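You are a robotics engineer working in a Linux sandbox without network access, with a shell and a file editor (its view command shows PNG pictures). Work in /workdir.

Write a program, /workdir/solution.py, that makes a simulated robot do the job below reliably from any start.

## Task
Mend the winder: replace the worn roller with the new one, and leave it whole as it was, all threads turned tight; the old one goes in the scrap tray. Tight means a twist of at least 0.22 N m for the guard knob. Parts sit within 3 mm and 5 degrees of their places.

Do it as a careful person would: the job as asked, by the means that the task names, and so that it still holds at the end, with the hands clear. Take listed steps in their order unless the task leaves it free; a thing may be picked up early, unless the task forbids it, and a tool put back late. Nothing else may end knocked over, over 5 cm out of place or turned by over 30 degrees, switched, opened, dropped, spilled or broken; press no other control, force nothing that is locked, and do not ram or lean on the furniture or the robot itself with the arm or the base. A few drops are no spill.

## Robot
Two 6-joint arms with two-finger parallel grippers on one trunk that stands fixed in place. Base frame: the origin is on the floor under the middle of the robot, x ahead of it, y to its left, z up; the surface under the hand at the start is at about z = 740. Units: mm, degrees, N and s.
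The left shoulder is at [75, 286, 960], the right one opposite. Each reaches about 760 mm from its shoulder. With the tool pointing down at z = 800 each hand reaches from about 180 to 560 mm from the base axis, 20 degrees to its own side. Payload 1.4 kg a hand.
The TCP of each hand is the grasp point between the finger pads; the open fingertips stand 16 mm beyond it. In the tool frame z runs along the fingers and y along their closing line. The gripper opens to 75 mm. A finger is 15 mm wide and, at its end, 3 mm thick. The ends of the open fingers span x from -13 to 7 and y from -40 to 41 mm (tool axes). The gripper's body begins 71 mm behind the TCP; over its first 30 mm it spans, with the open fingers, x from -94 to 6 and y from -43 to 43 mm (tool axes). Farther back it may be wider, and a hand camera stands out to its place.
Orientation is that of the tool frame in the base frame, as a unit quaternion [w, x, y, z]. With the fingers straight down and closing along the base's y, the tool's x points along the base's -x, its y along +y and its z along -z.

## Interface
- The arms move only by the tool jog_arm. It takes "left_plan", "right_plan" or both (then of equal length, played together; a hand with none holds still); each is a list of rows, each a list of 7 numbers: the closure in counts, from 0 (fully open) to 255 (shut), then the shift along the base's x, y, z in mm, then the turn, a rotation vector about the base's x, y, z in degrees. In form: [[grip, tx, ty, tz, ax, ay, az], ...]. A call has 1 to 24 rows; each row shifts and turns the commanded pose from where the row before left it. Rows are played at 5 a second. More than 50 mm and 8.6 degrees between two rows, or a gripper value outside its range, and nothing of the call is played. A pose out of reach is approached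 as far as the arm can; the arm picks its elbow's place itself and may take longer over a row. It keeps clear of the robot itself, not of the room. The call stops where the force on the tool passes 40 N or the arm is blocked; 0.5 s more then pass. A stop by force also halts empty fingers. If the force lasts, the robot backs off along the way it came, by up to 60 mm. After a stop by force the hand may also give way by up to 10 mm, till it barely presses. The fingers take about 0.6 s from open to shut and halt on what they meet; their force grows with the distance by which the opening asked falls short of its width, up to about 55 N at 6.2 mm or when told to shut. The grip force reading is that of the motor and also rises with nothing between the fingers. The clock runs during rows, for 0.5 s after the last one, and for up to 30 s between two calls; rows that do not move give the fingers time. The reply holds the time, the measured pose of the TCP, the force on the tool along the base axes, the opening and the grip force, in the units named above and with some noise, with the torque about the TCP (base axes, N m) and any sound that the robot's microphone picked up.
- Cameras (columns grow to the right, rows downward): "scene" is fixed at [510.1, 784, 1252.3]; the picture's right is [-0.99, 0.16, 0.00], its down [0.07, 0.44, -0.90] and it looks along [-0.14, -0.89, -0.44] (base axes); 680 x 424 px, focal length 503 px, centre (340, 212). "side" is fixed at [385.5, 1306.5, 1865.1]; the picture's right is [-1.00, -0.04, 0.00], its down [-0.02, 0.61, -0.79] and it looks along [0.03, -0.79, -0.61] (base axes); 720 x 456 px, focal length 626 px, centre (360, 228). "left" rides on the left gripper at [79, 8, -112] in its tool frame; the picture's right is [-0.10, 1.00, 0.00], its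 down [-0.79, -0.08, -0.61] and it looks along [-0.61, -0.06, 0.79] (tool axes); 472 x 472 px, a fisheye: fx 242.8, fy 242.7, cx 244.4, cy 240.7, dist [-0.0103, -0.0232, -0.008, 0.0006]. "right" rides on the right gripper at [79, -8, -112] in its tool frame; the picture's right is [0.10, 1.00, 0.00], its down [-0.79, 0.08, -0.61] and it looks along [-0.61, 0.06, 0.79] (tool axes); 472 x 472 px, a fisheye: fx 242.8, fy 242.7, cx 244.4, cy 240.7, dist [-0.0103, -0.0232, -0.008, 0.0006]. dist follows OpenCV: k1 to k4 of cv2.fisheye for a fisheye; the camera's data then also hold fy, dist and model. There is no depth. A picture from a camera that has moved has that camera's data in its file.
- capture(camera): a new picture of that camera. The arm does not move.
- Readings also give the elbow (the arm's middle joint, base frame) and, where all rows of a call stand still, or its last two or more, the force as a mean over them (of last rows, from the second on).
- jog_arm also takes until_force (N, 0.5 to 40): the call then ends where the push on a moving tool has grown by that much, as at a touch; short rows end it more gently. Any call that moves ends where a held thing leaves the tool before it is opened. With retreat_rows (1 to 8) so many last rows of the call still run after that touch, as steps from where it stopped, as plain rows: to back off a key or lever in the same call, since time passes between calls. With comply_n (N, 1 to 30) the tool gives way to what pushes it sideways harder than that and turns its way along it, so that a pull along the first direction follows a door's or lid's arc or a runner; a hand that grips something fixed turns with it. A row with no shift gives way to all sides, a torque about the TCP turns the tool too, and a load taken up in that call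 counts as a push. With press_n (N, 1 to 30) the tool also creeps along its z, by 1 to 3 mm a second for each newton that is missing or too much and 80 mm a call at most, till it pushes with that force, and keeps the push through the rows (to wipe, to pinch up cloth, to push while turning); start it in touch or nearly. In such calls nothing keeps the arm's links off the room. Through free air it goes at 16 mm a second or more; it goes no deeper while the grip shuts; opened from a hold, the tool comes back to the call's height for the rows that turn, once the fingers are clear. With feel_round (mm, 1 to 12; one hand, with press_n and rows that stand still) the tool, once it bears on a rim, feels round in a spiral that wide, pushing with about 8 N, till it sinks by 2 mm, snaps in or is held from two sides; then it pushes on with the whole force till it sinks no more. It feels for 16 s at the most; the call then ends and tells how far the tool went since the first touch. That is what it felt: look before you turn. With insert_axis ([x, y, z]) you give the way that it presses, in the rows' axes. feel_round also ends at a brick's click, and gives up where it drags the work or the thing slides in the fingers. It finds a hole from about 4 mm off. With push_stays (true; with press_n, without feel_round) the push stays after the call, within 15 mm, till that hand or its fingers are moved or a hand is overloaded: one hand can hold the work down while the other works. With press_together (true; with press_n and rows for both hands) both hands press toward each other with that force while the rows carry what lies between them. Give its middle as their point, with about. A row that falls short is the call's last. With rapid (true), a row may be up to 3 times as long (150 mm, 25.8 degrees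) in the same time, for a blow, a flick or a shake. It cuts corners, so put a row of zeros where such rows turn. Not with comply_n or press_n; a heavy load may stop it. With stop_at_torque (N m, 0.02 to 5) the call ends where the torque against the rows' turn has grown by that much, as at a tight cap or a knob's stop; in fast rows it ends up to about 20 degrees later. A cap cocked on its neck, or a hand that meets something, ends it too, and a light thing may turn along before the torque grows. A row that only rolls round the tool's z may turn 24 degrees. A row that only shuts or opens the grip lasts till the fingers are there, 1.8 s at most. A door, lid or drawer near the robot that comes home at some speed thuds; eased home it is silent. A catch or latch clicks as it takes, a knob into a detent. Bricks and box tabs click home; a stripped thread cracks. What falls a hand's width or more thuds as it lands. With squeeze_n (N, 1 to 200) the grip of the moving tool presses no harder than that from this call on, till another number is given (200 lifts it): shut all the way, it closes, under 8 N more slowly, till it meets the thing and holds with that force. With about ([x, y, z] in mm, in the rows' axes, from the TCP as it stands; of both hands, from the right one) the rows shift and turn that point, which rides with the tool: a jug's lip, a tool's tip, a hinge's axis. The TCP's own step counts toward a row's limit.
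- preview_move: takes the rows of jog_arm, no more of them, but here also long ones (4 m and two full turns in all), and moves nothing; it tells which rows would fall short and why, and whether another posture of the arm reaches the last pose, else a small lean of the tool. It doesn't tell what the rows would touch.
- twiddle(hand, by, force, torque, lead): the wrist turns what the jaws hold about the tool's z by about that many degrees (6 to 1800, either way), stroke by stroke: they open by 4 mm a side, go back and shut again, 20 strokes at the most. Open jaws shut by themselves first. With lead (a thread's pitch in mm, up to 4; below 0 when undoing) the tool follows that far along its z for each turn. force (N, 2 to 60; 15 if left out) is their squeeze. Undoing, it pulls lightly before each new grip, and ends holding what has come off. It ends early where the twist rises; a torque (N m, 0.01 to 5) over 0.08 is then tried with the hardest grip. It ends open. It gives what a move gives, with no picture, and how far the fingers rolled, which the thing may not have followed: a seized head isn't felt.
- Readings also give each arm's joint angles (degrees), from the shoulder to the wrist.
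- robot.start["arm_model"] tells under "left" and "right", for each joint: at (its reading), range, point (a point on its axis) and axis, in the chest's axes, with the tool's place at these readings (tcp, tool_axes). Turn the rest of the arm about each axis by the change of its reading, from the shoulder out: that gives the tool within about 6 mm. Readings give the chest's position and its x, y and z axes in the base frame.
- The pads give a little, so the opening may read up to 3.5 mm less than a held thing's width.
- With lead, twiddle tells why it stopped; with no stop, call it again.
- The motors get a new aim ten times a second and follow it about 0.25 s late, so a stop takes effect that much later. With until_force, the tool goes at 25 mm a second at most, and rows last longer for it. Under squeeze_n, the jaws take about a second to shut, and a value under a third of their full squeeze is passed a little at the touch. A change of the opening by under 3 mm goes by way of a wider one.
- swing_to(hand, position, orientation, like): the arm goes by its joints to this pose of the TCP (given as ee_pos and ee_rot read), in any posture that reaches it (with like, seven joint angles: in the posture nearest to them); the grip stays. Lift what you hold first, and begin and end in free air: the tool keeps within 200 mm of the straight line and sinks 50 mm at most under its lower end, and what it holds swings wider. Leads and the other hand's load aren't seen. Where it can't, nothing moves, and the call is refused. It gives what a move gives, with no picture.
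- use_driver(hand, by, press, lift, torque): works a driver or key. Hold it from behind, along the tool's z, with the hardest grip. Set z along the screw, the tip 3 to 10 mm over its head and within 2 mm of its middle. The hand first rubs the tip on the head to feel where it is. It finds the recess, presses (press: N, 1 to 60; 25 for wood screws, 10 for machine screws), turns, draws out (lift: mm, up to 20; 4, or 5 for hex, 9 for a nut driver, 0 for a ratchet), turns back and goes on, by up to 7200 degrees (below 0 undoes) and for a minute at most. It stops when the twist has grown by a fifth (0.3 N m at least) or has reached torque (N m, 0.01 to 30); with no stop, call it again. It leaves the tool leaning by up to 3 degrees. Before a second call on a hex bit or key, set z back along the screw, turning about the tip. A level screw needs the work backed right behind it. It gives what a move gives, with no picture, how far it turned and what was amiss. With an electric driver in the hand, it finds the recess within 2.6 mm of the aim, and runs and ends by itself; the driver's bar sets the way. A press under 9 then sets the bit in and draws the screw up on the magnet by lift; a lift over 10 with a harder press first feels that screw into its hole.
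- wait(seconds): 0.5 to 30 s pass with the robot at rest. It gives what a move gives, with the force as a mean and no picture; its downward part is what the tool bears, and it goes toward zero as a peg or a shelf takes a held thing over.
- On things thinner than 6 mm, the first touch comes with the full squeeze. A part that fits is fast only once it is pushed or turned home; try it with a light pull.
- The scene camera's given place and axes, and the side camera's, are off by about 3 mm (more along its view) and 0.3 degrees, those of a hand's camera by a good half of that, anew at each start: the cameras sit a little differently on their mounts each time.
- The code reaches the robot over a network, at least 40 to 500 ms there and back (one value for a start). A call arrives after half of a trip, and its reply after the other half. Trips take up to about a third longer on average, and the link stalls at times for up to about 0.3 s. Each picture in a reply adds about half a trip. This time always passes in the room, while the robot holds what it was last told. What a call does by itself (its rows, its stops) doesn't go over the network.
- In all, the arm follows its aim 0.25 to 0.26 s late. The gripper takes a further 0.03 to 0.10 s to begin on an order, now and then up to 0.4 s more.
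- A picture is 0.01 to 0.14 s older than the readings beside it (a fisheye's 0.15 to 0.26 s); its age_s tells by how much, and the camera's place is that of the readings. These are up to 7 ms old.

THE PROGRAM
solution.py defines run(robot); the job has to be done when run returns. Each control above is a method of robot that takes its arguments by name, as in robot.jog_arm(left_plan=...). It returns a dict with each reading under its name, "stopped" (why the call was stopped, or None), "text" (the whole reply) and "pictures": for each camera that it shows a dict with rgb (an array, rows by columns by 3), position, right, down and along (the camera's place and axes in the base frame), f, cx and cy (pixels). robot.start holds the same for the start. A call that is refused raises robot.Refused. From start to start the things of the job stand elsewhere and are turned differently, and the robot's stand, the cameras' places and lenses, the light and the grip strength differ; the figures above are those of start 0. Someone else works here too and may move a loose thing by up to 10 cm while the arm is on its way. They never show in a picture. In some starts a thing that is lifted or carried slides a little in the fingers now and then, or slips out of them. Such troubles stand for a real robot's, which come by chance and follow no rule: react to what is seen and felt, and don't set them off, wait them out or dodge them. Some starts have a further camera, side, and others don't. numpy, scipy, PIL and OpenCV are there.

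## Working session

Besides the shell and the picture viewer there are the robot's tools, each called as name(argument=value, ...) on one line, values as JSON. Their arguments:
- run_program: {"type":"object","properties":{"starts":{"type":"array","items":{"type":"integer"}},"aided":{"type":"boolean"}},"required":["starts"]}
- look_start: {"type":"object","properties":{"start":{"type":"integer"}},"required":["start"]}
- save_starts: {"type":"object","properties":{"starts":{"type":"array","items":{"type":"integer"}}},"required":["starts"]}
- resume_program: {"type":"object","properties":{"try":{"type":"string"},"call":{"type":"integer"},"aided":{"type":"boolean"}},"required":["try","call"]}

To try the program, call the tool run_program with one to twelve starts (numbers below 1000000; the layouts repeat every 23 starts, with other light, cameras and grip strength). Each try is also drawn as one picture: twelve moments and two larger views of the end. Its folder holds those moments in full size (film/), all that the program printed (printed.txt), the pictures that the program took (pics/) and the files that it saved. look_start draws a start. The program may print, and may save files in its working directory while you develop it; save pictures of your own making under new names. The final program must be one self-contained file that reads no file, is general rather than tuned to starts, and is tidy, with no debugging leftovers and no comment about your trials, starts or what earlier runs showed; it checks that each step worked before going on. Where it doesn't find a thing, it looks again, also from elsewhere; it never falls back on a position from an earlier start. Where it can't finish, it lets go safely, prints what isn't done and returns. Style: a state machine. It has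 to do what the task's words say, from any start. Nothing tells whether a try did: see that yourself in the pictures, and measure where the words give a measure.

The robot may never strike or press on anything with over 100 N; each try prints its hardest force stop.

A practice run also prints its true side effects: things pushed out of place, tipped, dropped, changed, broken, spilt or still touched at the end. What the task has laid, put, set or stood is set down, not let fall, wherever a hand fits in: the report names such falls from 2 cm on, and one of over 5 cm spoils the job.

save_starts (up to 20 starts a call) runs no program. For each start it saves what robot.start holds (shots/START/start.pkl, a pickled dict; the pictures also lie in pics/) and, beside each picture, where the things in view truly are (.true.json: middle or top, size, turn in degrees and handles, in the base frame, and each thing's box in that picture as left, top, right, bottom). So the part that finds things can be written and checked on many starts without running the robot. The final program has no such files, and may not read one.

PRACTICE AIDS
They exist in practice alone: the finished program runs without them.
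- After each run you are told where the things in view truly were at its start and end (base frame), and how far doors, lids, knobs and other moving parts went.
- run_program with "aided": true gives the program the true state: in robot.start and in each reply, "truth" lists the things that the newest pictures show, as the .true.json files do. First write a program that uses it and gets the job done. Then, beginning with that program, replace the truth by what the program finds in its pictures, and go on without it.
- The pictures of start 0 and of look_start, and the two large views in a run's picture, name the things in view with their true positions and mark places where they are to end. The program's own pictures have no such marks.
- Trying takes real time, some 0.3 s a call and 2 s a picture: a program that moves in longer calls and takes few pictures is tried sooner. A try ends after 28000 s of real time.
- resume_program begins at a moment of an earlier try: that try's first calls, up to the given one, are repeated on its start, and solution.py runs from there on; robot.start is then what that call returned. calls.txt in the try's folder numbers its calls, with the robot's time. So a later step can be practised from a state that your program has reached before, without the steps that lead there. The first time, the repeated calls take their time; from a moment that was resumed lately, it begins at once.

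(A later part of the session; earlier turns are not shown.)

```bash
cd /workdir && ls && ls src tmp && wc -l src/*.py && cat build.sh && cat src/a_head.py src/b_view.py
```

```text
build.sh
dsum.sh
last.sh
old
pics
runs
shots
solution.py
src
start0
sum.sh
tmp
src:
a_head.py
b_view.py
c_winder.py
d_arm.py
e_bench.py
f_job.py

tmp:
a.png
a1.py
a2.py
b.png
b1.py
b2.py
c1.py
cam.py
cl.py
dev.py
e1.py
e2.py
e3.py
e4.py
e5.py
e6.py
e7.py
e8.py
e9.py
ed.py
edrop.py
empty.py
f1.pkl
f1.py
f2.py
f3.py
f4.py
fit0.pkl
fr.npy
fr.py
fr2.py
g1.py
g2.py
g3.py
g4.py
kin.py
lg.py
lib.py
m1.py
m2.py
mont.py
o.png
o1.png
o2.png
p1.py
p2.py
p3.py
p4.py
pl.py
plot.py
r1.py
r2.py
r3.py
r4.py
r5.py
s1.py
s4.py
s4b.py
s4c.py
s4d.py
show.py
t1.py
t2.py
t3.py
th.py
tr.py
truths.py
wb.py
x.py
zoom.py
  129 src/a_head.py
  159 src/b_view.py
  359 src/c_winder.py
  346 src/d_arm.py
  426 src/e_bench.py
  340 src/f_job.py
 1759 total
#!/bin/bash
cd /workdir; cat src/[a-x]_*.py tmp/dev.py $1 > solution.py
"""Mend the coil winder: swap the worn feed roller for the new one.

All places are in the winder's frame: the origin lies on the table midway between the two
roller pins, x points away from the robot, y towards the wire spool, z up. Units: mm, degrees.
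"""
import copy
import functools
import itertools

import cv2
import numpy as np
from scipy.spatial.transform import Rotation

UP = np.array([0.0, 0.0, 1.0])
TABLE_HEIGHT = 740.0

# The winder's dimensions: boxes are (low corner, high corner).
TABLE_BOX = ((-1000, -1000, -50), (1000, 1000, 0))
PLATE_BOX = ((-70, -210, 0), (70, 190, 4))
BLOCK_BOX = ((-60, -100, 4), (60, 100, 40))
MANDREL_BOX = ((-67, -150, 50), (30, -140, 60))
UNDER_MANDREL = ((-67, -150, 0), (30, -140, 50))
FITTINGS = (
    MANDREL_BOX,
    ((29, -166, 4), (56, -124, 71)),     # the mandrel's post
    ((-10, -65, 40), (10, -45, 93)),     # the knob's post and stud
    ((-27, -5, 40), (-18, 5, 87)),       # the roller's pin
    ((0, -22, 40), (45, 22, 67)),        # the idler
    ((12, -10, 40), (33, 10, 87)),       # its collar and pin
    ((-7, 48, 40), (7, 86, 63)),         # the wire guide
    ((-29, 105, 4), (29, 187, 88)),      # the spool
)
WORK_AREA = ((-190, -620, 0), (190, 450, 130))
PIN_TOP, STUD_TOP = 87.0, 93.0
THREAD_PITCH = 1.25


class Trouble(Exception):
    """A step that cannot be finished."""


# ---------------------------------------------------------------- geometry

def vec(*values):
    return np.array(values, float)


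def norm(v):
    return float(np.linalg.norm(v))


def turn(rotvec):
    """The rotation matrix of a rotation vector in degrees."""
    return Rotation.from_rotvec(np.radians(rotvec)).as_matrix()


def rotvec(matrix):
    return Rotation.from_matrix(matrix).as_rotvec(degrees=True)


def nearest_rotation(matrix):
    u, _, v = np.linalg.svd(matrix)
    return u @ v


class Pose:
    """A rigid placement: position p and axes R."""

    def __init__(self, p, R=None):
        self.p = np.array(p, float)
        self.R = np.eye(3) if R is None else R

    def __mul__(self, other):
        return Pose(self.at(other.p), self.R @ other.R)

    def at(self, points):
        return np.asarray(points, float) @ self.R.T + self.p

    def inverse(self):
        return Pose(-self.R.T @ self.p, self.R.T)

    def shifted(self, shift):
        return Pose(self.p + shift, self.R)

    def nudged(self, step):
        """Shifted by step[:3] and turned about its own origin by step[3:]."""
        return Pose(self.p + step[:3], turn(step[3:6]) @ self.R)

    def to(self, other):
        """The step that nudges this pose onto the other."""
        return np.r_[other.p - self.p, rotvec(other.R @ self.R.T)]


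def pointing_down(position, yaw=0.0, lean=0.0):
    """The tool with its fingers down, turned by yaw, its tips swung away from its camera by lean."""
    return Pose(position, turn([0, 0, yaw]) @ turn([0, -lean, 0]) @ np.diag([-1.0, 1.0, -1.0]))


def standing(position, yaw=0.0):
    return Pose(position, turn([0, 0, yaw]))


def tilt_of(pose):
    return float(np.degrees(np.arccos(np.clip(pose.R[2, 2], -1, 1))))


def yaw_of(pose):
    return float(np.degrees(np.arctan2(-pose.R[0, 1], pose.R[1, 1])))


def cheapest(options, surcharge):
    """The least cost and its option, of (cost, option) pairs; the surcharge is reckoned only where it can matter."""
    best = (np.inf, None)
    for cost, option in sorted(options, key=lambda pair: pair[0]):
        if cost >= best[0]:
            break
        cost += surcharge(option)
        if cost < best[0]:
            best = (cost, option)
    return best


def clearance(points, boxes):
    """The least distance from any of the points to any of the boxes; below 0 inside one."""
    boxes = np.array(boxes, float)
    beyond = np.maximum(boxes[:, 0] - points[:, None], points[:, None] - boxes[:, 1])
    return float((np.linalg.norm(np.maximum(beyond, 0), axis=2) + np.minimum(beyond.max(axis=2), 0)).min())


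# ---------------------------------------------------------------- pictures

class View:
    """One picture with its camera. `told` is the camera's pose as read, `pose` the best estimate."""

    def __init__(self, picture):
        axes = np.array([picture["right"], picture["down"], picture["along"]], float).T
        self.told = self.pose = Pose(picture["position"], nearest_rotation(axes))
        self.focal = vec(picture["f"], picture.get("fy", picture["f"]))
        self.centre = vec(picture["cx"], picture["cy"])
        self.dist = np.array(picture["dist"], float) if "dist" in picture else None
        self.rgb = np.array(picture["rgb"], np.float32, order="C")
        self.gain = self._balance()

    def _balance(self):
        """Channel gains that bring the beige table, which fills much of a picture, to one colour."""
        pixels = self.rgb[::3, ::3].reshape(-1, 3)
        r, g, b = pixels.T
        total = r + g + b + 1e-3
        beige = (total > 180) & (r < 245) & (abs(r - g) < 0.07 * total)
        beige &= (g - b > 0.035 * total) & (g - b < 0.17 * total)
        if beige.sum() < 200:
            return np.ones(3, np.float32)
        return (vec(160, 150, 118) / np.median(pixels[beige], axis=0)).astype(np.float32)

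    def placed(self, pose):
        view = copy.copy(self)
        view.pose = pose
        return view

    def black_out(self, points):
        """Hide whatever lies within the outline of these points."""
        hull = cv2.convexHull(self.pixels(points).round().astype(np.int32))
        cv2.fillConvexPoly(self.rgb, hull, (0, 0, 0))
        cv2.polylines(self.rgb, [hull], True, (0, 0, 0), 5)

    def _stretch(self, angle):
        a2, k = angle * angle, self.dist
        return 1 + a2 * (k[0] + a2 * (k[1] + a2 * (k[2] + a2 * k[3])))

    def pixels(self, points):
        c = (np.asarray(points, float) - self.pose.p) @ self.pose.R
        if self.dist is None:
            return self.centre + self.focal * c[..., :2] / np.maximum(c[..., 2:], 1e-3)
        radius = np.linalg.norm(c[..., :2], axis=-1, keepdims=True) + 1e-9
        angle = np.minimum(np.arctan2(radius, c[..., 2:]), 1.35)
        return self.centre + self.focal * c[..., :2] * angle * self._stretch(angle) / radius

    def rays(self, pixels):
        xy = (np.asarray(pixels, float) - self.centre) / self.focal
        radius = np.linalg.norm(xy, axis=-1, keepdims=True) + 1e-9
        angle = np.arctan(radius)
        if self.dist is not None:
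            for _ in range(8):
                angle = np.minimum(radius / self._stretch(angle), 1.35)
        return np.concatenate([np.sin(angle) * xy / radius, np.cos(angle)], axis=-1) @ self.pose.R.T

    def on_level(self, pixels, z):
        rays = self.rays(pixels)
        return self.pose.p + rays * (z - self.pose.p[2]) / np.minimum(rays[..., 2:], -1e-3)

    def colours(self, pixels):
        """Balanced colours at a 2-D array of pixels; black outside the picture."""
        return cv2.remap(self.rgb, pixels.astype(np.float32), None, cv2.INTER_LINEAR) * self.gain

    def plan(self, xs, ys, z):
        """The colours of the level z seen from above, rows along x and columns along y."""
        x, y = np.meshgrid(xs, ys, indexing="ij")
        return self.colours(self.pixels(np.stack([x, y, np.full(x.shape, float(z))], axis=-1)))


def shares(colours):
    total = colours.sum(axis=-1) + 1e-3
    return colours[..., 0] / total, colours[..., 1] / total, colours[..., 2] / total, total / 3


def is_green(colours):
    r, g, b, light = shares(colours)
    return (g - r > 0.09) & (g > b - 0.01) & (light > 12)


def is_yellow(colours):
    r, g, b, light = shares(colours)
    return (b < 0.21) & (g > 0.62 * r) & (g < r) & (light > 25)


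def is_orange(colours):
    r, g, b, light = shares(colours)
    return (b < 0.2) & (g <= 0.65 * r) & (g - b > 0.3 * (r - g)) & (light > 25)


def is_red(colours):
    r, g, b, light = shares(colours)
    return (g < 0.65 * r) & (g - b < 0.25 * (r - g)) & (light > 15)


def is_brown(colours):
    r, g, b, light = shares(colours)
    return (light > 15) & (light < 85) & (r - g > 0.035) & (g > 0.6 * r) & (g - b < 0.085)


def is_pale(colours):
    r, g, b, light = shares(colours)
    return (light > 58) & (abs(g - r) < 0.035) & ((r + g) / 2 - b < 0.065)


def is_seen(colours):
    return colours.sum(axis=-1) > 30


def is_table(colours):
    r, g, b, light = shares(colours)
    return (light > 68) & (abs(g - r) < 0.06) & (g - b < 0.15)


def is_ground(colours):
    return is_green(colours) | is_table(colours) & ~is_pale(colours)


def find_edges(view, outline, inside, outside, reach):
    """Look across a projected outline for the step from an `inside` to an `outside` colour.

    The outline holds points, their tangents and their outward directions. Returns the points that
    have such a step within `reach` pixels, the steps' pixels, and the outline's normals there.
    """
    points, tangent, away = outline
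    here = view.pixels(points)
    along = view.pixels(points + 0.5 * tangent) - here
    normal = along[:, ::-1] * (1, -1) / (np.linalg.norm(along, axis=1, keepdims=True) + 1e-9)
    normal *= np.where(((view.pixels(points + 0.5 * away) - here) * normal).sum(axis=1) < 0, -1, 1)[:, None]
    half, pitch = 10, 0.25
    offsets = np.arange(-reach - half * pitch, reach + half * pitch + 0.01, pitch)
    profile = view.colours(here[:, None] + normal[:, None] * offsets[:, None])
    before, after = profile[:, :-2 * half], profile[:, 2 * half:]
    contrast = after - before
    contrast /= np.linalg.norm(contrast, axis=-1, keepdims=True) + 1e-3
    slope = ((profile[:, half + 2:-half + 2] - profile[:, half - 2:-half - 2]) * contrast).sum(axis=-1)
    slope *= inside(before) & outside(after)
    best, rows = slope.argmax(axis=1), np.arange(len(points))
    window = profile[rows[:, None], best[:, None] + np.arange(2 * half + 1)]
    level = (window * contrast[rows, best][:, None]).sum(axis=-1)
    rise = np.clip(np.diff(level, axis=1)[:, half - 6:half + 6], 0, None) ** 2
    middle = (rise * np.arange(-5.5, 6)).sum(axis=1) / (rise.sum(axis=1) + 1e-6)
    found = offsets[best + half] + middle * pitch
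    good = slope[rows, best] > 6
    return points[good], (here + normal * found[:, None])[good], normal[good]


def hidden(eye, points, boxes, margin=0.0):
    """Which points have one of the boxes between them and the eye."""
    sight = eye - points + 1e-9
    blocked = np.zeros(len(points), bool)
    for low, high in boxes:
        t0, t1 = (vec(*low) - margin - points) / sight, (vec(*high) + margin - points) / sight
        enter, leave = np.minimum(t0, t1).max(axis=1), np.maximum(t0, t1).min(axis=1)
        blocked |= (enter < leave) & (leave > 0) & (enter < 1)
    return blocked
```

```bash
cd /workdir && cat src/c_winder.py
```

```text
def fit_edges(misfit_at, reaches, doubt, rough=0.35):
    """Find the step that lays a model's outline on a picture's edges.

    `misfit_at(step, reach)` looks for edges about the model moved by the step and returns a function
    that gives their distances in pixels for any step. `doubt` is the step's covariance beforehand.
    Returns the step, its covariance, and the number of edge points that agree with it.
    """
    size, prior = len(doubt), np.linalg.inv(doubt)
    step = np.zeros(size)
    for reach in reaches:
        misfit = misfit_at(step, reach)
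        residual = misfit(step)
        if len(residual) < 8:
            return np.zeros(size), doubt, 0
        jacobian = np.stack([misfit(step + 0.01 * e) - residual for e in np.eye(size)], axis=1) / 0.01
        scale = max(rough, reach / 5)
        for _ in range(5):
            weight = 1 / (1 + (residual / scale) ** 2) / (2 * scale) ** 2
            information = jacobian.T @ (weight[:, None] * jacobian) + prior
            step = step - np.linalg.solve(information, jacobian.T @ (weight * residual) + prior @ step)
            residual = misfit(step)
    return step, np.linalg.inv(information), int((abs(residual) < 2 * rough).sum())


def distances(view, points, pixels, normals):
    return ((view.pixels(points) - pixels) * normals).sum(axis=1)


# ---------------------------------------------------------------- shapes

class Wall:
    """An upright wall round a convex solid or a hole: points on its rim, and the ways that it faces."""

    def __init__(self, rim, away, foot, top):
        self.rim, self.away, self.foot, self.top = rim, away, foot, top
        self.middle = self.points().mean(axis=0)

    @classmethod
    def round(cls, radius, foot, top, centre=(0, 0), hole=False):
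        angles = np.linspace(0, 2 * np.pi, int(24 + 2 * radius), endpoint=False)
        spokes = np.c_[np.cos(angles), np.sin(angles), 0 * angles]
        return cls(vec(*centre, 0) + radius * spokes, -spokes if hole else spokes, foot, top)

    @classmethod
    def box(cls, low, high, spacing=3.0):
        corners = vec([low[0], low[1], 0], [high[0], low[1], 0], [high[0], high[1], 0], [low[0], high[1], 0])
        rim, away = [], []
        for a, b in zip(corners, np.roll(corners, -1, axis=0)):
            along = (b - a) / norm(b - a)
            steps = np.arange(3, norm(b - a) - 2.9, spacing)
            rim.append(a + np.outer(steps, along))
            away.append(np.tile(np.cross(along, UP), (len(steps), 1)))
        return cls(np.vstack(rim), np.vstack(away), low[2], high[2])

    def outline(self, eye):
        """The wall's silhouette from the eye: points, their tangents and their outward directions."""
        facing = ((eye - self.rim) * self.away).sum(axis=1) > 0
        upper, lower = facing != (eye[2] > self.top), facing != (eye[2] < self.foot)
        away = np.vstack([self.away[upper], self.away[lower]])
        points = np.vstack([self.rim[upper] + self.top * UP, self.rim[lower] + self.foot * UP])
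        return points, np.cross(UP, away), away

    def points(self):
        return np.vstack([self.rim + self.foot * UP, self.rim + self.top * UP])


class Part:
    """A loose thing. The origin of its frame lies under the place where it is gripped, level with its foot.

    Its `body` has the part's colour and its `marks` have another; `holes` add to its outline.
    `tilts` are the angles by which it can be tipped over and still rest; `play` is how far it can rise on its seat.
    """

    def __init__(self, name, colour, body, marks=(), holes=(), tilts=(0,), seat=None, play=0.0,
                 width=0.0, grip_height=0.0, weight=0.0, rough=0.4):
        self.name, self.colour, self.body, self.marks, self.holes = name, colour, body, marks, holes
        self.tilts, self.is_round = tilts, len(tilts) > 1
        self.seat, self.play = None if seat is None else Pose(seat), play
        self.width, self.grip_height, self.weight, self.rough = width, grip_height, weight, rough
        self.points = np.vstack([wall.points()[::2] for wall in (*body, *marks)])
        self.middle, self.length = body[0].middle, self.points[:, 2].max()

    def outline(self, eye):
        return [np.vstack(column) for column in zip(*(wall.outline(eye) for wall in (self.body[0], *self.holes)))]

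    def box(self, place):
        points = place.at(self.points)
        return points.min(axis=0), points.max(axis=0)

    @functools.cache
    def rest(self, tilt):
        """The part's pose when it rests on the origin, tipped over by this angle."""
        axes = turn([0, tilt, 0])
        return Pose([-axes[0, 2] * self.middle[2], 0, -(self.points @ axes[2]).min()], axes)

    def stances(self, place):
        """Each way to face the part: a frame on the ground under it, and the part's tilt in that frame."""
        if not self.is_round:
            return [(place, 0)]
        tilt, heading = 5 * round(tilt_of(place) / 5), np.degrees(np.arctan2(place.R[1, 2], place.R[0, 2]))
        if tilt > 90 and 180 not in self.tilts:
            tilt, heading = 180 - tilt, heading + 180
        level, ways = 180 * (tilt > 90), []
        if abs(tilt - level) <= 25:
            ways += [(yaw, signed) for yaw in range(-120, 121, 10) for signed in {level, -level}]
        if abs(tilt - level) > 10:
            ways += [(heading, tilt), (heading + 180, -tilt)]
        if tilt > 45 and 180 not in self.tilts:
            ways += [(heading, tilt - 180), (heading + 180, 180 - tilt)]
        return [(standing(place.at(self.middle) - self.rest(signed).at(self.middle), yaw), signed)
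                for yaw, signed in ways]

    def attitudes(self):
        """Axes, some 25 degrees apart, in which the part may lie when it leans on something."""
        if self.is_round:
            return [turn([0, 0, heading]) @ turn([0, tilt, 0]) for tilt in np.arange(0, self.tilts[-1] + 1, 22.5)
                    for heading in np.arange(0, 360, 25 / max(np.sin(np.radians(tilt)), 0.01))]
        return [turn([x, y, 0]) @ turn([0, 0, yaw]) for x in (-25, 0, 25) for y in (-50, -25, 0, 25, 50)
                for yaw in range(0, 360, 20)]

    @functools.cache
    def hold(self, lean, tilt=0, higher=0, yaw=0):
        """The part's pose in the tool frame when it is gripped at this lean and yaw, so much higher than is best."""
        rest, axes = self.rest(tilt), pointing_down(UP, yaw, lean).R
        height = rest.at(self.middle)[2] if tilt else min(self.grip_height + higher, self.length - 1)
        height = max(height, 3 + ((PAD - FINGERTIP) @ axes[2]).max())
        along = rest.at(self.length / 2 * UP)[0] if yaw else 0
        return Pose(vec(along, 0, height) - axes @ PAD, axes).inverse() * rest

    def width_in(self, held):
        return self.length - 0.8 if is_end_on(held) else self.width


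def is_end_on(held):
    return abs(held.R[1, 2]) > 0.7


def lean_of(held):
    """The tool's lean at which a part that is held like this stands upright."""
    return 90.0 if is_end_on(held) else float(np.degrees(np.arctan2(-held.R[0, 2], -held.R[2, 2])))


PAD = vec(-2, 0, 8)                                # the middle of the pads, and their lower corners, in the tool frame
FINGERTIP = vec((5, 0, 16), (-13, 0, 16))
PLATE = Wall.box(*PLATE_BOX)
BLOCK = Wall.box((-58.4, -98.5, 4), (58.4, 98.5, 39), 2.0)    # less its rounded edges
TYRE, HUB = [Wall.round(22, 0, 24)], [Wall.round(11, 0, 0), Wall.round(11, 24, 24)]

KNOB = Part("guard knob", is_red, [Wall.round(16.3, 14, 26)], [Wall.round(9.5, 0, 14)], tilts=(0, 90, 180),
            seat=(0, -55, 85), play=8, width=32.6, grip_height=14, rough=0.9)
GUARD = Part("guard", is_yellow, [Wall.box((-38, -78, 0), (38, 22, 4)), Wall.box((-4, -18, 4), (4, 18, 24))],
             holes=[Wall.round(5.6, 1.5, 4, centre, hole=True) for centre in ((-22.5, -6), (0, -61))],
             seat=(0, 6, 81), width=35.5, grip_height=15, weight=2.0)
COLLAR = Part("collar", is_pale, [Wall.round(10, 0, 14)], tilts=(0, 90),
              seat=(-22.5, 0, 67), width=18.7, grip_height=11.5)
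WORN_ROLLER = Part("worn roller", is_brown, TYRE, HUB, tilts=(0, 90),
                   seat=(-22.5, 0, 43), width=43.2, grip_height=13, rough=0.7)
NEW_ROLLER = Part("new roller", is_orange, TYRE, HUB, [Wall.round(11, 24, 24, hole=True)], tilts=(0, 90),
                  seat=(-22.5, 0, 43), width=43.2, grip_height=13)
TRAY = Part("scrap tray", is_red, [Wall.box((-75, -55, 0), (75, 55, 28), 5.0)], rough=0.7)
TRAY_FLOOR = 4.0


# ---------------------------------------------------------------- finding things

def spot_winder(view):
    """The winder's rough pose in the base frame, from its green plate; None if it is not in view."""
    pitch = 5.0
    xs, ys = np.arange(0, 900, pitch), np.arange(-750, 750, pitch)
    colours = view.placed(view.told).plan(xs, ys, TABLE_HEIGHT + 15)
    evidence = (1.0 * is_green(colours) + 0.5 * is_yellow(colours) - 0.7 * is_table(colours)).astype(np.float32)
    grid = np.stack(np.meshgrid(*[np.arange(-250, 251, pitch)] * 2, indexing="ij"), axis=-1)
    best = (0.25, None)
    for yaw in range(-60, 61, 3):
        local = grid @ turn([0, 0, yaw])[:2, :2]
        beyond = np.maximum(PLATE_BOX[0][:2] - local, local - PLATE_BOX[1][:2]).max(axis=-1)
        shape = ((beyond < 0) - 0.6 * ((beyond > 0) & (beyond < 30))).astype(np.float32)
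        score = cv2.filter2D(evidence, -1, shape / (beyond < 0).sum(), borderType=cv2.BORDER_CONSTANT)
        i, j = np.unravel_index(score.argmax(), score.shape)
        if score[i, j] > best[0]:
            best = (score[i, j], standing([xs[i], ys[j], TABLE_HEIGHT], yaw))
    return best[1]


def plate_edges(view, reach):
    """The edges at which the green plate, and the block on it, stand out against the table."""
    eye = view.pose.p
    plate, block = PLATE.outline(eye), BLOCK.outline(eye)
    behind = view.on_level(view.pixels(block[0]), PLATE_BOX[1][2])[:, :2]
    over_table = np.maximum(PLATE_BOX[0][:2] - behind, behind - PLATE_BOX[1][:2]).max(axis=1) > 3
    outline = [np.vstack(column) for column in zip(plate, block)]
    in_sight = np.r_[~hidden(eye, plate[0], [BLOCK_BOX], 1.5), over_table] & ~hidden(eye, outline[0], FITTINGS, 1.5)
    return find_edges(view, [column[in_sight] for column in outline], is_green, is_table, reach)


def behind_block(view, points):
    return hidden(view.pose.p, np.atleast_2d(points), [BLOCK_BOX], 2.0)


def in_sight(view, points):
    return is_seen(view.colours(view.pixels(points)[None]))[0] & ~behind_block(view, points)


def fit_part(views, part, place, spread, reaches=(8, 4, 2, 2)):
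    """Move a part's place, by about `spread` at most, onto its outline in these pictures.

    Returns the better place, and the share of the outline in sight that agrees with it.
    """
    def seen_from(view, step):
        return view.placed(place.nudged(step).inverse() * view.pose)

    def outline_in(view, step):
        outline = part.outline(seen_from(view, step).pose.p)
        return outline, in_sight(view, place.nudged(step).at(outline[0]))

    def edges_in(view, step, reach):
        outline, shown = outline_in(view, step)
        shown |= not shown.any()
        return find_edges(seen_from(view, step), [column[shown] for column in outline], part.colour,
                          lambda colours: is_seen(colours) & ~part.colour(colours), reach)

    def misfit_at(step, reach):
        found = [(view, edges_in(view, step, reach)) for view in views]
        return lambda trial: np.concatenate([distances(seen_from(view, trial), *edges) for view, edges in found])

    step, _, agreeing = fit_edges(misfit_at, reaches, np.diag(np.square(spread) + 1e-4), part.rough)
    shown = np.concatenate([outline_in(view, step)[1] for view in views])
    return place.nudged(step), agreeing / max(shown.sum(), 0.5 * shown.size)


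def fit_resting(views, part, place):
    """The part's place, slid over its ground onto its outline in these pictures."""
    can_turn = not part.is_round or 45 < tilt_of(place) < 135
    return fit_part(views, part, place, vec(10, 10, 0, 0, 0, 10 * can_turn))


def likeness(view, part, place):
    """How well the picture shows the part at this place, from 0 to 1."""
    pixels = view.pixels(place.at(part.points))
    border = 0.1 * np.ptp(pixels, axis=0) + 2
    low, high = pixels.min(axis=0) - border, pixels.max(axis=0) + border
    pitch = (high - low).max() / 48
    grid = np.stack(np.meshgrid(*[np.arange(a, b, pitch) for a, b in zip(low, high)]), axis=-1)
    abreast = view.pose.p + norm(place.at(part.middle) - view.pose.p) * view.rays(grid.reshape(-1, 2))
    colours = view.colours(grid) * ~behind_block(view, abreast).reshape(*grid.shape[:2], 1)
    drawn = np.zeros(colours.shape[:2], np.uint8)
    for wall in sorted((*part.body, *part.marks), key=lambda wall: -norm(place.at(wall.middle) - view.pose.p)):
        corners = ((view.pixels(place.at(wall.points())) - low) * 16 / pitch).astype(np.int32)
        cv2.fillConvexPoly(drawn, cv2.convexHull(corners), 1 if wall in part.body else 2, shift=4)
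    coloured, seen = part.colour(colours), is_seen(colours)
    marked = seen & ~coloured & ~is_ground(colours)
    agreeing = ((drawn == 1) & coloured).sum() + ((drawn == 2) & marked).sum()
    return agreeing / max((((drawn > 0) | coloured) & seen).sum(), 0.75 * (drawn > 0).sum(), 1)


def rating(view, part, place, share):
    return 0.65 * likeness(view, part, place) + 0.35 * share


def is_on_seat(view, part):
    seat, wall = part.seat.shifted(part.play / 2 * UP), part.body[0]
    place, share = fit_part([view], part, seat, vec(2, 2, 1 + part.play / 2, 0, 0, 0))
    top = view.colours(view.pixels(place.at(wall.rim - 2 * wall.away + wall.top * UP))[None])
    coloured = part.colour(top).sum() / max(is_seen(top).sum(), 1)
    return rating(view, part, place, share) + coloured > 1.24 and norm(place.p - seat.p) < 5 + part.play / 2


def ground_under(point, grounds):
    """The height of the highest of these boxes under a point."""
    return max(high[2] for low, high in grounds if low[0] < point[0] < high[0] and low[1] < point[1] < high[1])


def patches(view, part):
    """The pixels round each patch of the part's colour that could be a thing of its own."""
    mask = part.colour(cv2.GaussianBlur(view.rgb, (3, 3), 0) * view.gain).astype(np.uint8)
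    mask = cv2.morphologyEx(mask, cv2.MORPH_OPEN, np.ones((3, 3)))
    contours, _ = cv2.findContours(mask, cv2.RETR_EXTERNAL, cv2.CHAIN_APPROX_NONE)
    for contour in contours:
        if cv2.contourArea(contour) > 40:
            pixels = contour[:, 0].astype(float)
            around = view.colours(1.5 * pixels[None] - 0.5 * pixels.mean(axis=0))
            if (is_ground(around) | is_red(around) | is_yellow(around)).mean() > 0.3:
                yield pixels


def guess_places(view, part, grounds):
    """The places on these grounds at which the part would make one of the picture's patches of its colour."""
    size = np.sort(np.ptp(part.points, axis=0))
    for pixels in patches(view, part):
        for level in {high[2] for _, high in grounds}:
            points = view.on_level(pixels, level + part.middle[2])
            centre, sides, angle = cv2.minAreaRect(points[:, :2].astype(np.float32))
            middle = vec(*centre, level + part.middle[2])[None]
            if not (0.55 * size[2] < max(sides) < 1.2 * size[2] + 45 and min(sides) > 0.35 * size[1]):
                continue
            if clearance(middle, [WORK_AREA]) > 0 or ground_under(centre, grounds) != level:
                continue
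            if hidden(view.pose.p, middle + 6 * UP, (BLOCK_BOX,) + FITTINGS)[0]:
                continue
            for tilt in part.tilts:
                rest = part.rest(tilt)
                spot = view.on_level(view.pixels(middle[0]), level + rest.at(part.middle)[2])
                yaws = angle + np.arange(0, 360, 90) if not part.is_round else range(0, 360, 20) if tilt == 90 else [0]
                for yaw in yaws:
                    place = standing([0, 0, level], yaw) * rest
                    yield place.shifted(spot - place.at(part.middle))


def spot_part(view, part, grounds, expected=None):
    """Where the part rests in this picture, or None."""
    guesses = sorted(guess_places(view, part, grounds), key=lambda place: -likeness(view, part, place))
    tries = [guess for tilt in part.tilts for guess in [g for g in guesses if abs(tilt_of(g) - tilt) < 45][:4]]
    best = (0.55, None)
    for guess in tries + [expected] * (expected is not None):
        place, share = fit_resting([view], part, guess)
        score = rating(view, part, place, share)
        if expected is not None:
            moved = expected.to(place)
            score += 0.06 * (norm(moved[:3]) < 8 and norm(moved[3:]) < 25) - 0.001 * max(0, norm(moved[:3]) - 150)
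        if score > best[0]:
            best = (score, place)
    return best[1]


def crossings(views, part):
    """The points at which patches of the part's colour in two of the pictures could be one thing."""
    sights = [(view.pose.p, view.rays(pixels.mean(axis=0))) for view in views for pixels in patches(view, part)]
    points = []
    for (eye, ray), (other_eye, other_ray) in itertools.combinations(sights, 2):
        lengths = np.linalg.lstsq(np.c_[ray, -other_ray], other_eye - eye, rcond=None)[0]
        ends = vec(eye + lengths[0] * ray, other_eye + lengths[1] * other_ray)
        point = ends.mean(axis=0)
        if norm(ends[0] - ends[1]) < 10 and clearance(ends, [WORK_AREA]) < 0 < clearance(ends, (BLOCK_BOX,) + FITTINGS):
            points += [point] * all(norm(point - other) > 5 for other in points)
    return points


def place_from(views, part, grounds):
    """Where the part is in pictures from several sides, whatever it may lean on; or None."""
    def showing(place):
        shown = [view for view in views if in_sight(view, place.at(part.points)).mean() > 0.6]
        return shown * (len(shown) > 1)

    def likely(places, count):
        return sorted(places, key=lambda place: -sum(likeness(view, part, place) for view in views))[:count]

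    def score(place):
        return np.mean([rating(view, part, *fit_part([view], part, place, np.ones(6), (3, 2)))
                        for view in showing(place)] or [0])

    level = [fit_resting(views, part, place)[0]
             for view in views for place in likely(guess_places(view, part, grounds), 3)]
    leaning = likely((Pose(point - axes @ part.middle, axes)
                      for point in crossings(views, part) for axes in part.attitudes()), 8)
    leaning = [fit_part(views, part, place, np.full(6, 12), (10, 8, 6, 4, 4, 3))[0] for place in leaning]
    scored = [(score(place) + 0.04, place) for place in level] + [(score(place), place) for place in leaning]
    print("   placed", [(round(s, 2), p.at(part.middle).round(), round(tilt_of(p))) for s, p in (max(scored[:len(level)] or [(0, Pose(UP))], key=lambda x: x[0]), max(scored[len(level):] or [(0, Pose(UP))], key=lambda x: x[0]))])
    return max([(0.5, None)] + scored, key=lambda pair: pair[0])[1]
```

```bash
cd /workdir && cat src/d_arm.py
```

```text
# ---------------------------------------------------------------- the arms

JOINTS = [0, 1, 3, 4, 5, 6]
EASY_POSTURE = vec(20, 35, 80, 55, 90, 0)
FULL_OPENING = 75.0
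SHOULDER = np.eye(6)[1]
ELBOW, LEAST_BEND = 2, 35.0                              # a straighter arm strays far from its readings
STAND_BOX = vec((-500, -600, -900), (168, 600, -105))    # from the chest
STIFFNESS = vec(1.4, 1.4, 1.4, 0.4, 0.4, 0.15)           # N m per degree
LAG = vec(0.58, 0.25, 0.6, 1.0, 0.9, 0.9)                # degrees by which friction holds a joint back,
LAG_PER_LEVER = vec(0, 3.9, 2.0, 0, 0, 0)                # and how that grows per metre of lever
LOCAL_DOUBT = vec(1.3, 1.3, 1.3, 0.35, 0.35, 0.2)


def grid_points(xs, ys, zs):
    return np.stack(np.meshgrid(xs, ys, zs), axis=-1).reshape(-1, 3).astype(float)


def finger_points(opening, side):
    """Points on one wedge-shaped finger, in the tool frame."""
    back, out, depth = grid_points(np.linspace(0, 1, 6), (0, 1), np.arange(0, 73, 9)).T
    thickness = np.interp(depth, (0, 36, 72), (3, 13, 34)) * (1 - 0.5 * back)
    return np.c_[5 - back * (18 + 1.1 * depth), side * (opening / 2 + out * thickness), 16 - depth]


def palm_points(opening):
    return grid_points(np.linspace(-94, 4, 11), np.linspace(-1, 1, 13) * (opening / 2 + 30), (-58, -85))


def body_points(opening):
    wrist = grid_points((-80, -45, -10), (-35, 0, 35), (-115, -150, -190))
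    stalk = grid_points((10, 25, 40), (-12, 12), (-106,))
    camera = grid_points((62, 79, 96), (-24, 0, 24), (-96, -128))
    return np.vstack([palm_points(opening), wrist, stalk, camera])


def hand_points(opening):
    return np.vstack([finger_points(opening, -1), finger_points(opening, 1), body_points(opening)])


OPEN_HAND = hand_points(60)


def eased(count):
    """Fractions of a way that start and end slowly."""
    even = np.arange(1, count + 1) / count
    return 0.2 * even + 0.8 * even ** 2 * (3 - 2 * even)


class Chain:
    """The kinematics of one arm, in the base frame."""

    def __init__(self, model, chest):
        self.zero = np.array(model["at"], float)[JOINTS]
        self.limits = np.array(model["range"], float)[JOINTS]
        self.points = np.array(model["point"], float)[JOINTS] + chest
        axes = np.array(model["axis"], float)[JOINTS]
        self.axes = axes / np.linalg.norm(axes, axis=1, keepdims=True)
        self.tool = Pose(model["tcp"] + chest, nearest_rotation(np.array(model["tool_axes"], float).T))

    def forward(self, q):
        """The tool's pose at the joint angles q, and its Jacobian per degree."""
        link, axes, points = Pose(np.zeros(3)), [], []
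        for R, axis, point in zip(turn(self.axes * (q - self.zero)[:, None]), self.axes, self.points):
            axes.append(link.R @ axis)
            points.append(link.at(point))
            link = link * Pose(point - R @ point, R)
        tool = link * self.tool
        return tool, np.vstack([np.radians(np.cross(axes, tool.p - np.array(points))).T, np.array(axes).T])

    def pose(self, q):
        return self.forward(q)[0]

    def levers(self, q):
        """How far the tool rises with each joint, in metres per radian."""
        return np.degrees(self.forward(q)[1][2]) / 1000

    def solve(self, pose, q):
        """The joint angles near q that give this pose, or None."""
        for _ in range(25):
            tool, jacobian = self.forward(q)
            error = tool.to(pose)
            if abs(error).max() < 0.005:
                return q
            step = np.linalg.solve(jacobian.T @ jacobian + 1e-3 * np.eye(6), jacobian.T @ error)
            q = q + step * min(1.0, 25 / abs(step).max())
        return None

    def margin(self, q):
        return float(np.minimum(q - self.limits[:, 0], self.limits[:, 1] - q).min())


class Arm:
    """One arm: where it truly is in the winder's frame, and moves that allow for its joints' friction."""

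    def __init__(self, robot, hand):
        start = robot.start
        self.robot, self.hand = robot, hand
        chest = np.array(start["chest position"], float)
        self.chain, self.stand = Chain(start["arm_model"][hand], chest), STAND_BOX + chest
        self.mount = Pose(start[hand + "_ee_pos"], self.chain.tool.R).inverse() * View(start["pictures"][hand]).told
        self.lag, self.sag = LAG, np.zeros(6)
        self.grip, self.side = 0, 1 if hand == "left" else -1
        self.part = self.held = None
        self._take(start)
        self.rest()
        self.last_seen = self.aim
        self.refer_to(Pose(TABLE_HEIGHT * UP))

    def _take(self, reply):
        hand = self.hand
        self.reply = reply
        self.q = np.array(reply[hand + "_joint angles"], float)[JOINTS]
        tool, jacobian = self.chain.forward(self.q)
        reach = jacobian[:3]
        self.q += reach.T @ np.linalg.solve(reach @ reach.T + 4 * np.eye(3), reply[hand + "_ee_pos"] - tool.p)
        self.gap = reply[hand + "_finger_gap"]
        self.twist = reply[hand + "_moment"][2]
        return reply

    # -- readings and truth

    def refer_to(self, winder):
        """Take the winder to stand about here in the base frame, and forget what pictures have shown."""
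        self.winder = winder
        self.errors = np.zeros(16)
        self.doubt = np.diag(np.r_[1, 1, 1, 4, 2, 2, 40, 40, 8, 4, LOCAL_DOUBT] ** 2)

    def base(self, errors=None):
        """The arm's base frame as seen from the winder."""
        errors = self.errors if errors is None else errors
        return standing(errors[6:9], errors[9]) * self.winder.inverse()

    def _true_pose(self, q, errors):
        """Errors: the joints' offsets (6), the base's shift and turn (4), and a local rest (6)."""
        return (self.base(errors) * self.chain.pose(q + errors[:6])).nudged(errors[10:])

    def pose_at(self, q):
        return self._true_pose(q, self.errors)

    @property
    def pose(self):
        return self.pose_at(self.q)

    def joints_for(self, pose, near=EASY_POSTURE):
        """The joint readings at which the tool truly is at this pose, or None."""
        target = self.base().inverse() * pose.nudged(-self.errors[10:])
        q = self.chain.solve(target, near + self.errors[:6])
        return None if q is None else q - self.errors[:6]

    def margin_at(self, pose):
        """How many degrees the arm has to spare at this pose, to its limits and its stand; below 0 out of reach."""
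        q = self.joints_for(pose)
        if q is None:
            return -90.0
        return min(self.chain.margin(q) - 8, (q[ELBOW] - LEAST_BEND) / 3, self.room_to_stand(q) / 2 - 5)

    def room_to_stand(self, q):
        return clearance(self.chain.pose(q).at(OPEN_HAND), [self.stand])

    def within_reach(self, pose):
        """The pose, swung outwards or towards an easy attitude as far as the arm needs to get there; or None."""
        outwards = pose.p - self.base().at(self.chain.points[0])
        axis, easier = np.cross(outwards, UP) / norm(outwards[:2]), pose.to(pointing_down(pose.p))[3:]
        turns = [axis * angle for angle in range(0, 50, 4)] + [easier * part for part in (0.1, 0.2, 0.3)]
        turned = (Pose(pose.p, turn(angles) @ pose.R) for angles in turns)
        return next((pose for pose in turned if self.margin_at(pose) >= 0), None)

    def near(self, pose):
        reached = self.within_reach(pose)
        if reached is None:
            raise Trouble(f"the {self.hand} arm cannot reach {pose.p.round()}")
        return reached

    def capture(self):
        """A new picture, with the hand itself blacked out."""
        view = View(self.robot.capture(camera=self.hand)["pictures"][self.hand])
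        view.pose = self.mount
        for side in (-1, 1):
            finger = finger_points(self.gap, side)
            view.black_out(finger[finger[:, 2] > -21])
            view.black_out(finger[finger[:, 2] < -19])
        view.black_out(np.vstack([palm_points(self.gap), grid_points((-10,), (-45, 45), (-200,))]))
        return view

    def locate(self, view):
        """Correct the readings by the plate's edges in a new picture. Returns how many edge points agree."""
        here = self.chain.pose(self.q)
        moved = self.last_seen.to(here)
        kept = 0.95 * np.exp(-norm(moved[:3]) / 200 - norm(moved[3:]) / 90)
        fading = np.r_[np.ones(10), np.full(6, kept)]
        self.last_seen = here
        self.errors = self.errors * fading
        self.doubt = self.doubt * np.outer(fading, fading)
        self.doubt[10:, 10:] += np.diag(LOCAL_DOUBT ** 2 * (1 - kept ** 2))
        pose = self.pose
        effect = np.stack([pose.to(self._true_pose(self.q, self.errors + 0.01 * e)) for e in np.eye(16)], axis=1) / 0.01
        before = effect @ self.doubt @ effect.T

        def misfit_at(step, reach):
            edges = plate_edges(view.placed(pose.nudged(step) * self.mount), reach)
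            return lambda trial: distances(view.placed(pose.nudged(trial) * self.mount), *edges)

        reaches = (22, 14, 8, 4, 2, 2) if np.trace(before[:3, :3]) > 40 else (8, 4, 2, 2)
        step, after, agreeing = fit_edges(misfit_at, reaches, before)
        if agreeing >= 30:
            gain = self.doubt @ effect.T @ np.linalg.inv(before)
            self.errors = self.errors + gain @ step
            self.errors[10:] += self.pose.to(pose.nudged(step))
            self.doubt = self.doubt - gain @ (before - after) @ gain.T
        view.pose = self.pose * self.mount
        return agreeing

    def look(self):
        view = self.capture()
        self.locate(view)
        return view

    # -- moves

    def play(self, path, **options):
        """Command a list of joint angles, one a row, allowing for the weight in the hand."""
        offset = self.sag + (self.part.weight if self.part else 0) * self.chain.levers(path[-1]) / STIFFNESS
        poses = [self.chain.pose(q + offset) for q in path]
        longest = 3 if options.get("rapid") else 1
        while poses:
            rows = []
            while poses and len(rows) < 24:
                step = self.aim.to(poses[0])
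                size = max(norm(step[:3]) / 48, norm(step[3:]) / 8.4) / longest
                if size > 1:
                    step /= np.ceil(size)
                else:
                    poses.pop(0)
                rows.append([self.grip, *step])
                self.aim = self.aim.nudged(step)
            reply = self._take(self.robot.jog_arm(**{self.hand + "_plan": rows}, **options))
            if reply["stopped"] or "out of reach" in reply["text"]:
                self.rest()
                raise Trouble(f"the {self.hand} arm was stopped: {reply['stopped'] or 'out of reach'}")

    def rest(self):
        """Aim at where the arm is, after a call that has left the aim unknown."""
        reply = self.reply
        position, orientation = reply[self.hand + "_ee_pos"], reply[self.hand + "_ee_rot"]
        self._take(self.robot.swing_to(hand=self.hand, position=position, orientation=orientation,
                                       like=reply[self.hand + "_joint angles"]))
        self.aim = Pose(position, Rotation.from_quat(np.roll(orientation, -1)).as_matrix())

    def lag_at(self, q):
        return self.lag + LAG_PER_LEVER * abs(self.chain.levers(q))

    def follow(self, path, relax=True, free=False, **options):
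        """Run through the joint angles, leading each joint by its friction.

        After a move through `free` air, learn from how far short the joints have stopped.
        """
        path = np.array([self.q] + list(path))
        steps = np.diff(path, axis=0)
        ways = np.clip(steps / np.clip(0.1 * abs(steps).max(axis=0), 0.03, 0.1), -1, 1)
        leads = ways * [self.lag_at(q) for q in path[1:]]
        rows = [path[0] + 0.8 * leads[0], *(path[1:] + leads), path[-1] + leads[-1]]
        self.play(rows + [path[-1]] * relax, **options)
        if free:
            self._learn(path[-1], np.trunc(ways[-1]) * (ways[-1] * (path[-1] - path[0]) > 0.5))

    def _learn(self, wanted, ways):
        miss = np.clip(wanted - self.q, -0.6, 0.6) * abs(ways)
        self.lag = np.clip(self.lag + 0.2 * miss * ways, LAG - 0.5, LAG + 0.5)
        self.sag = np.clip(self.sag + 0.15 * miss, -1, 1)

    def through(self, poses, **options):
        path = [self.q]
        margin, bend = min(3, self.chain.margin(self.q) - 1), min(LEAST_BEND - 9, self.q[ELBOW] - 1)
        for pose in poses:
            path.append(self.joints_for(pose, path[-1]))
            if path[-1] is None or self.chain.margin(path[-1]) < margin or path[-1][ELBOW] < bend:
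                raise Trouble(f"the {self.hand} arm cannot reach {poses[-1].p.round()}")
        self.follow(path[1:], **options)

    def line(self, pose, speed=60.0, **options):
        """Go straight to the pose."""
        start = self.pose
        step = start.to(pose)
        count = int(np.ceil(1.4 * max(norm(step[:3]) * 5 / speed, norm(step[3:]) / 7.5))) + 1
        self.through([start.nudged(step * part) for part in eased(count)], **options)

    def swing(self, q):
        """Go through free air to these joint angles."""
        before, step = self.q, self.pose.to(self.pose_at(q))
        count = int(np.ceil(1.4 * max(norm(step[:3]) / 30, abs(q - before).max() / 7.5))) + 1
        self.follow([before + (q - before) * part for part in eased(count)], free=True)

    def effects(self):
        """How the tool shifts and turns per degree of each joint."""
        jacobian, axes = self.chain.forward(self.q)[1], self.base().R
        return np.vstack([axes @ jacobian[:3], axes @ jacobian[3:]])

    def arc(self):
        """The tool's shift per millimetre of rise if only the shoulder moves."""
        shift = self.effects()[:3] @ SHOULDER
        return shift / shift[2]

    def dip(self, height):
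        """Sink to this height by the shoulder alone, so that no other joint's friction leads the tool astray."""
        self._nudge(SHOULDER * min(0, height - self.pose.p[2]) / (self.effects()[2] @ SHOULDER))

    def trim(self, pose, above=0.0, within=0.7, height=2.5, lean=1.2, tries=10):
        """Close in, with as few joints as will do, on the place `above` a pose from which a dip leads to it."""
        onto_arc = np.eye(6)
        onto_arc[:2, 2] = -self.arc()[:2]
        weight = onto_arc / vec(within, within, height, lean, lean, lean)[:, None]
        pose = pose.shifted(above * self.arc())
        for _ in range(tries):
            error = weight @ self.pose.to(pose)
            if max(norm(error[:2]), abs(error[2]), norm(error[3:])) < 1:
                return
            effects, scatter = weight @ self.effects(), 0.2 * self.lag_at(self.q)
            best = (np.inf, None)
            for choice in range(1, 64):
                used = np.array([choice >> j & 1 for j in range(6)], bool)
                step = np.zeros(6)
                step[used] = np.linalg.lstsq(effects[:, used], error, rcond=None)[0]
                cost = np.sum((error - effects @ step) ** 2) + np.sum((effects * scatter * used) ** 2)
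                if cost < best[0]:
                    best = (cost, step)
            goal = self.q + best[1]
            self._nudge(best[1])
            self._learn(goal, np.sign(best[1]))

    def _nudge(self, step):
        start, lead = self.q, self.lag_at(self.q) * np.sign(step)
        self.play([start + 0.7 * lead, *(start + lead + part * step for part in (0.33, 0.67, 1, 1)), start + step])

    def _work_fingers(self, grip, **options):
        self.grip = grip
        self._take(self.robot.jog_arm(**{self.hand + "_plan": [[grip, 0, 0, 0, 0, 0, 0]] * 2}, **options))

    def open(self, opening):
        self.part = self.held = None
        self._work_fingers(int(np.clip(round(255 * (1 - opening / FULL_OPENING)), 0, 255)))

    def shut(self, squeeze):
        self._work_fingers(255, squeeze_n=squeeze)
```

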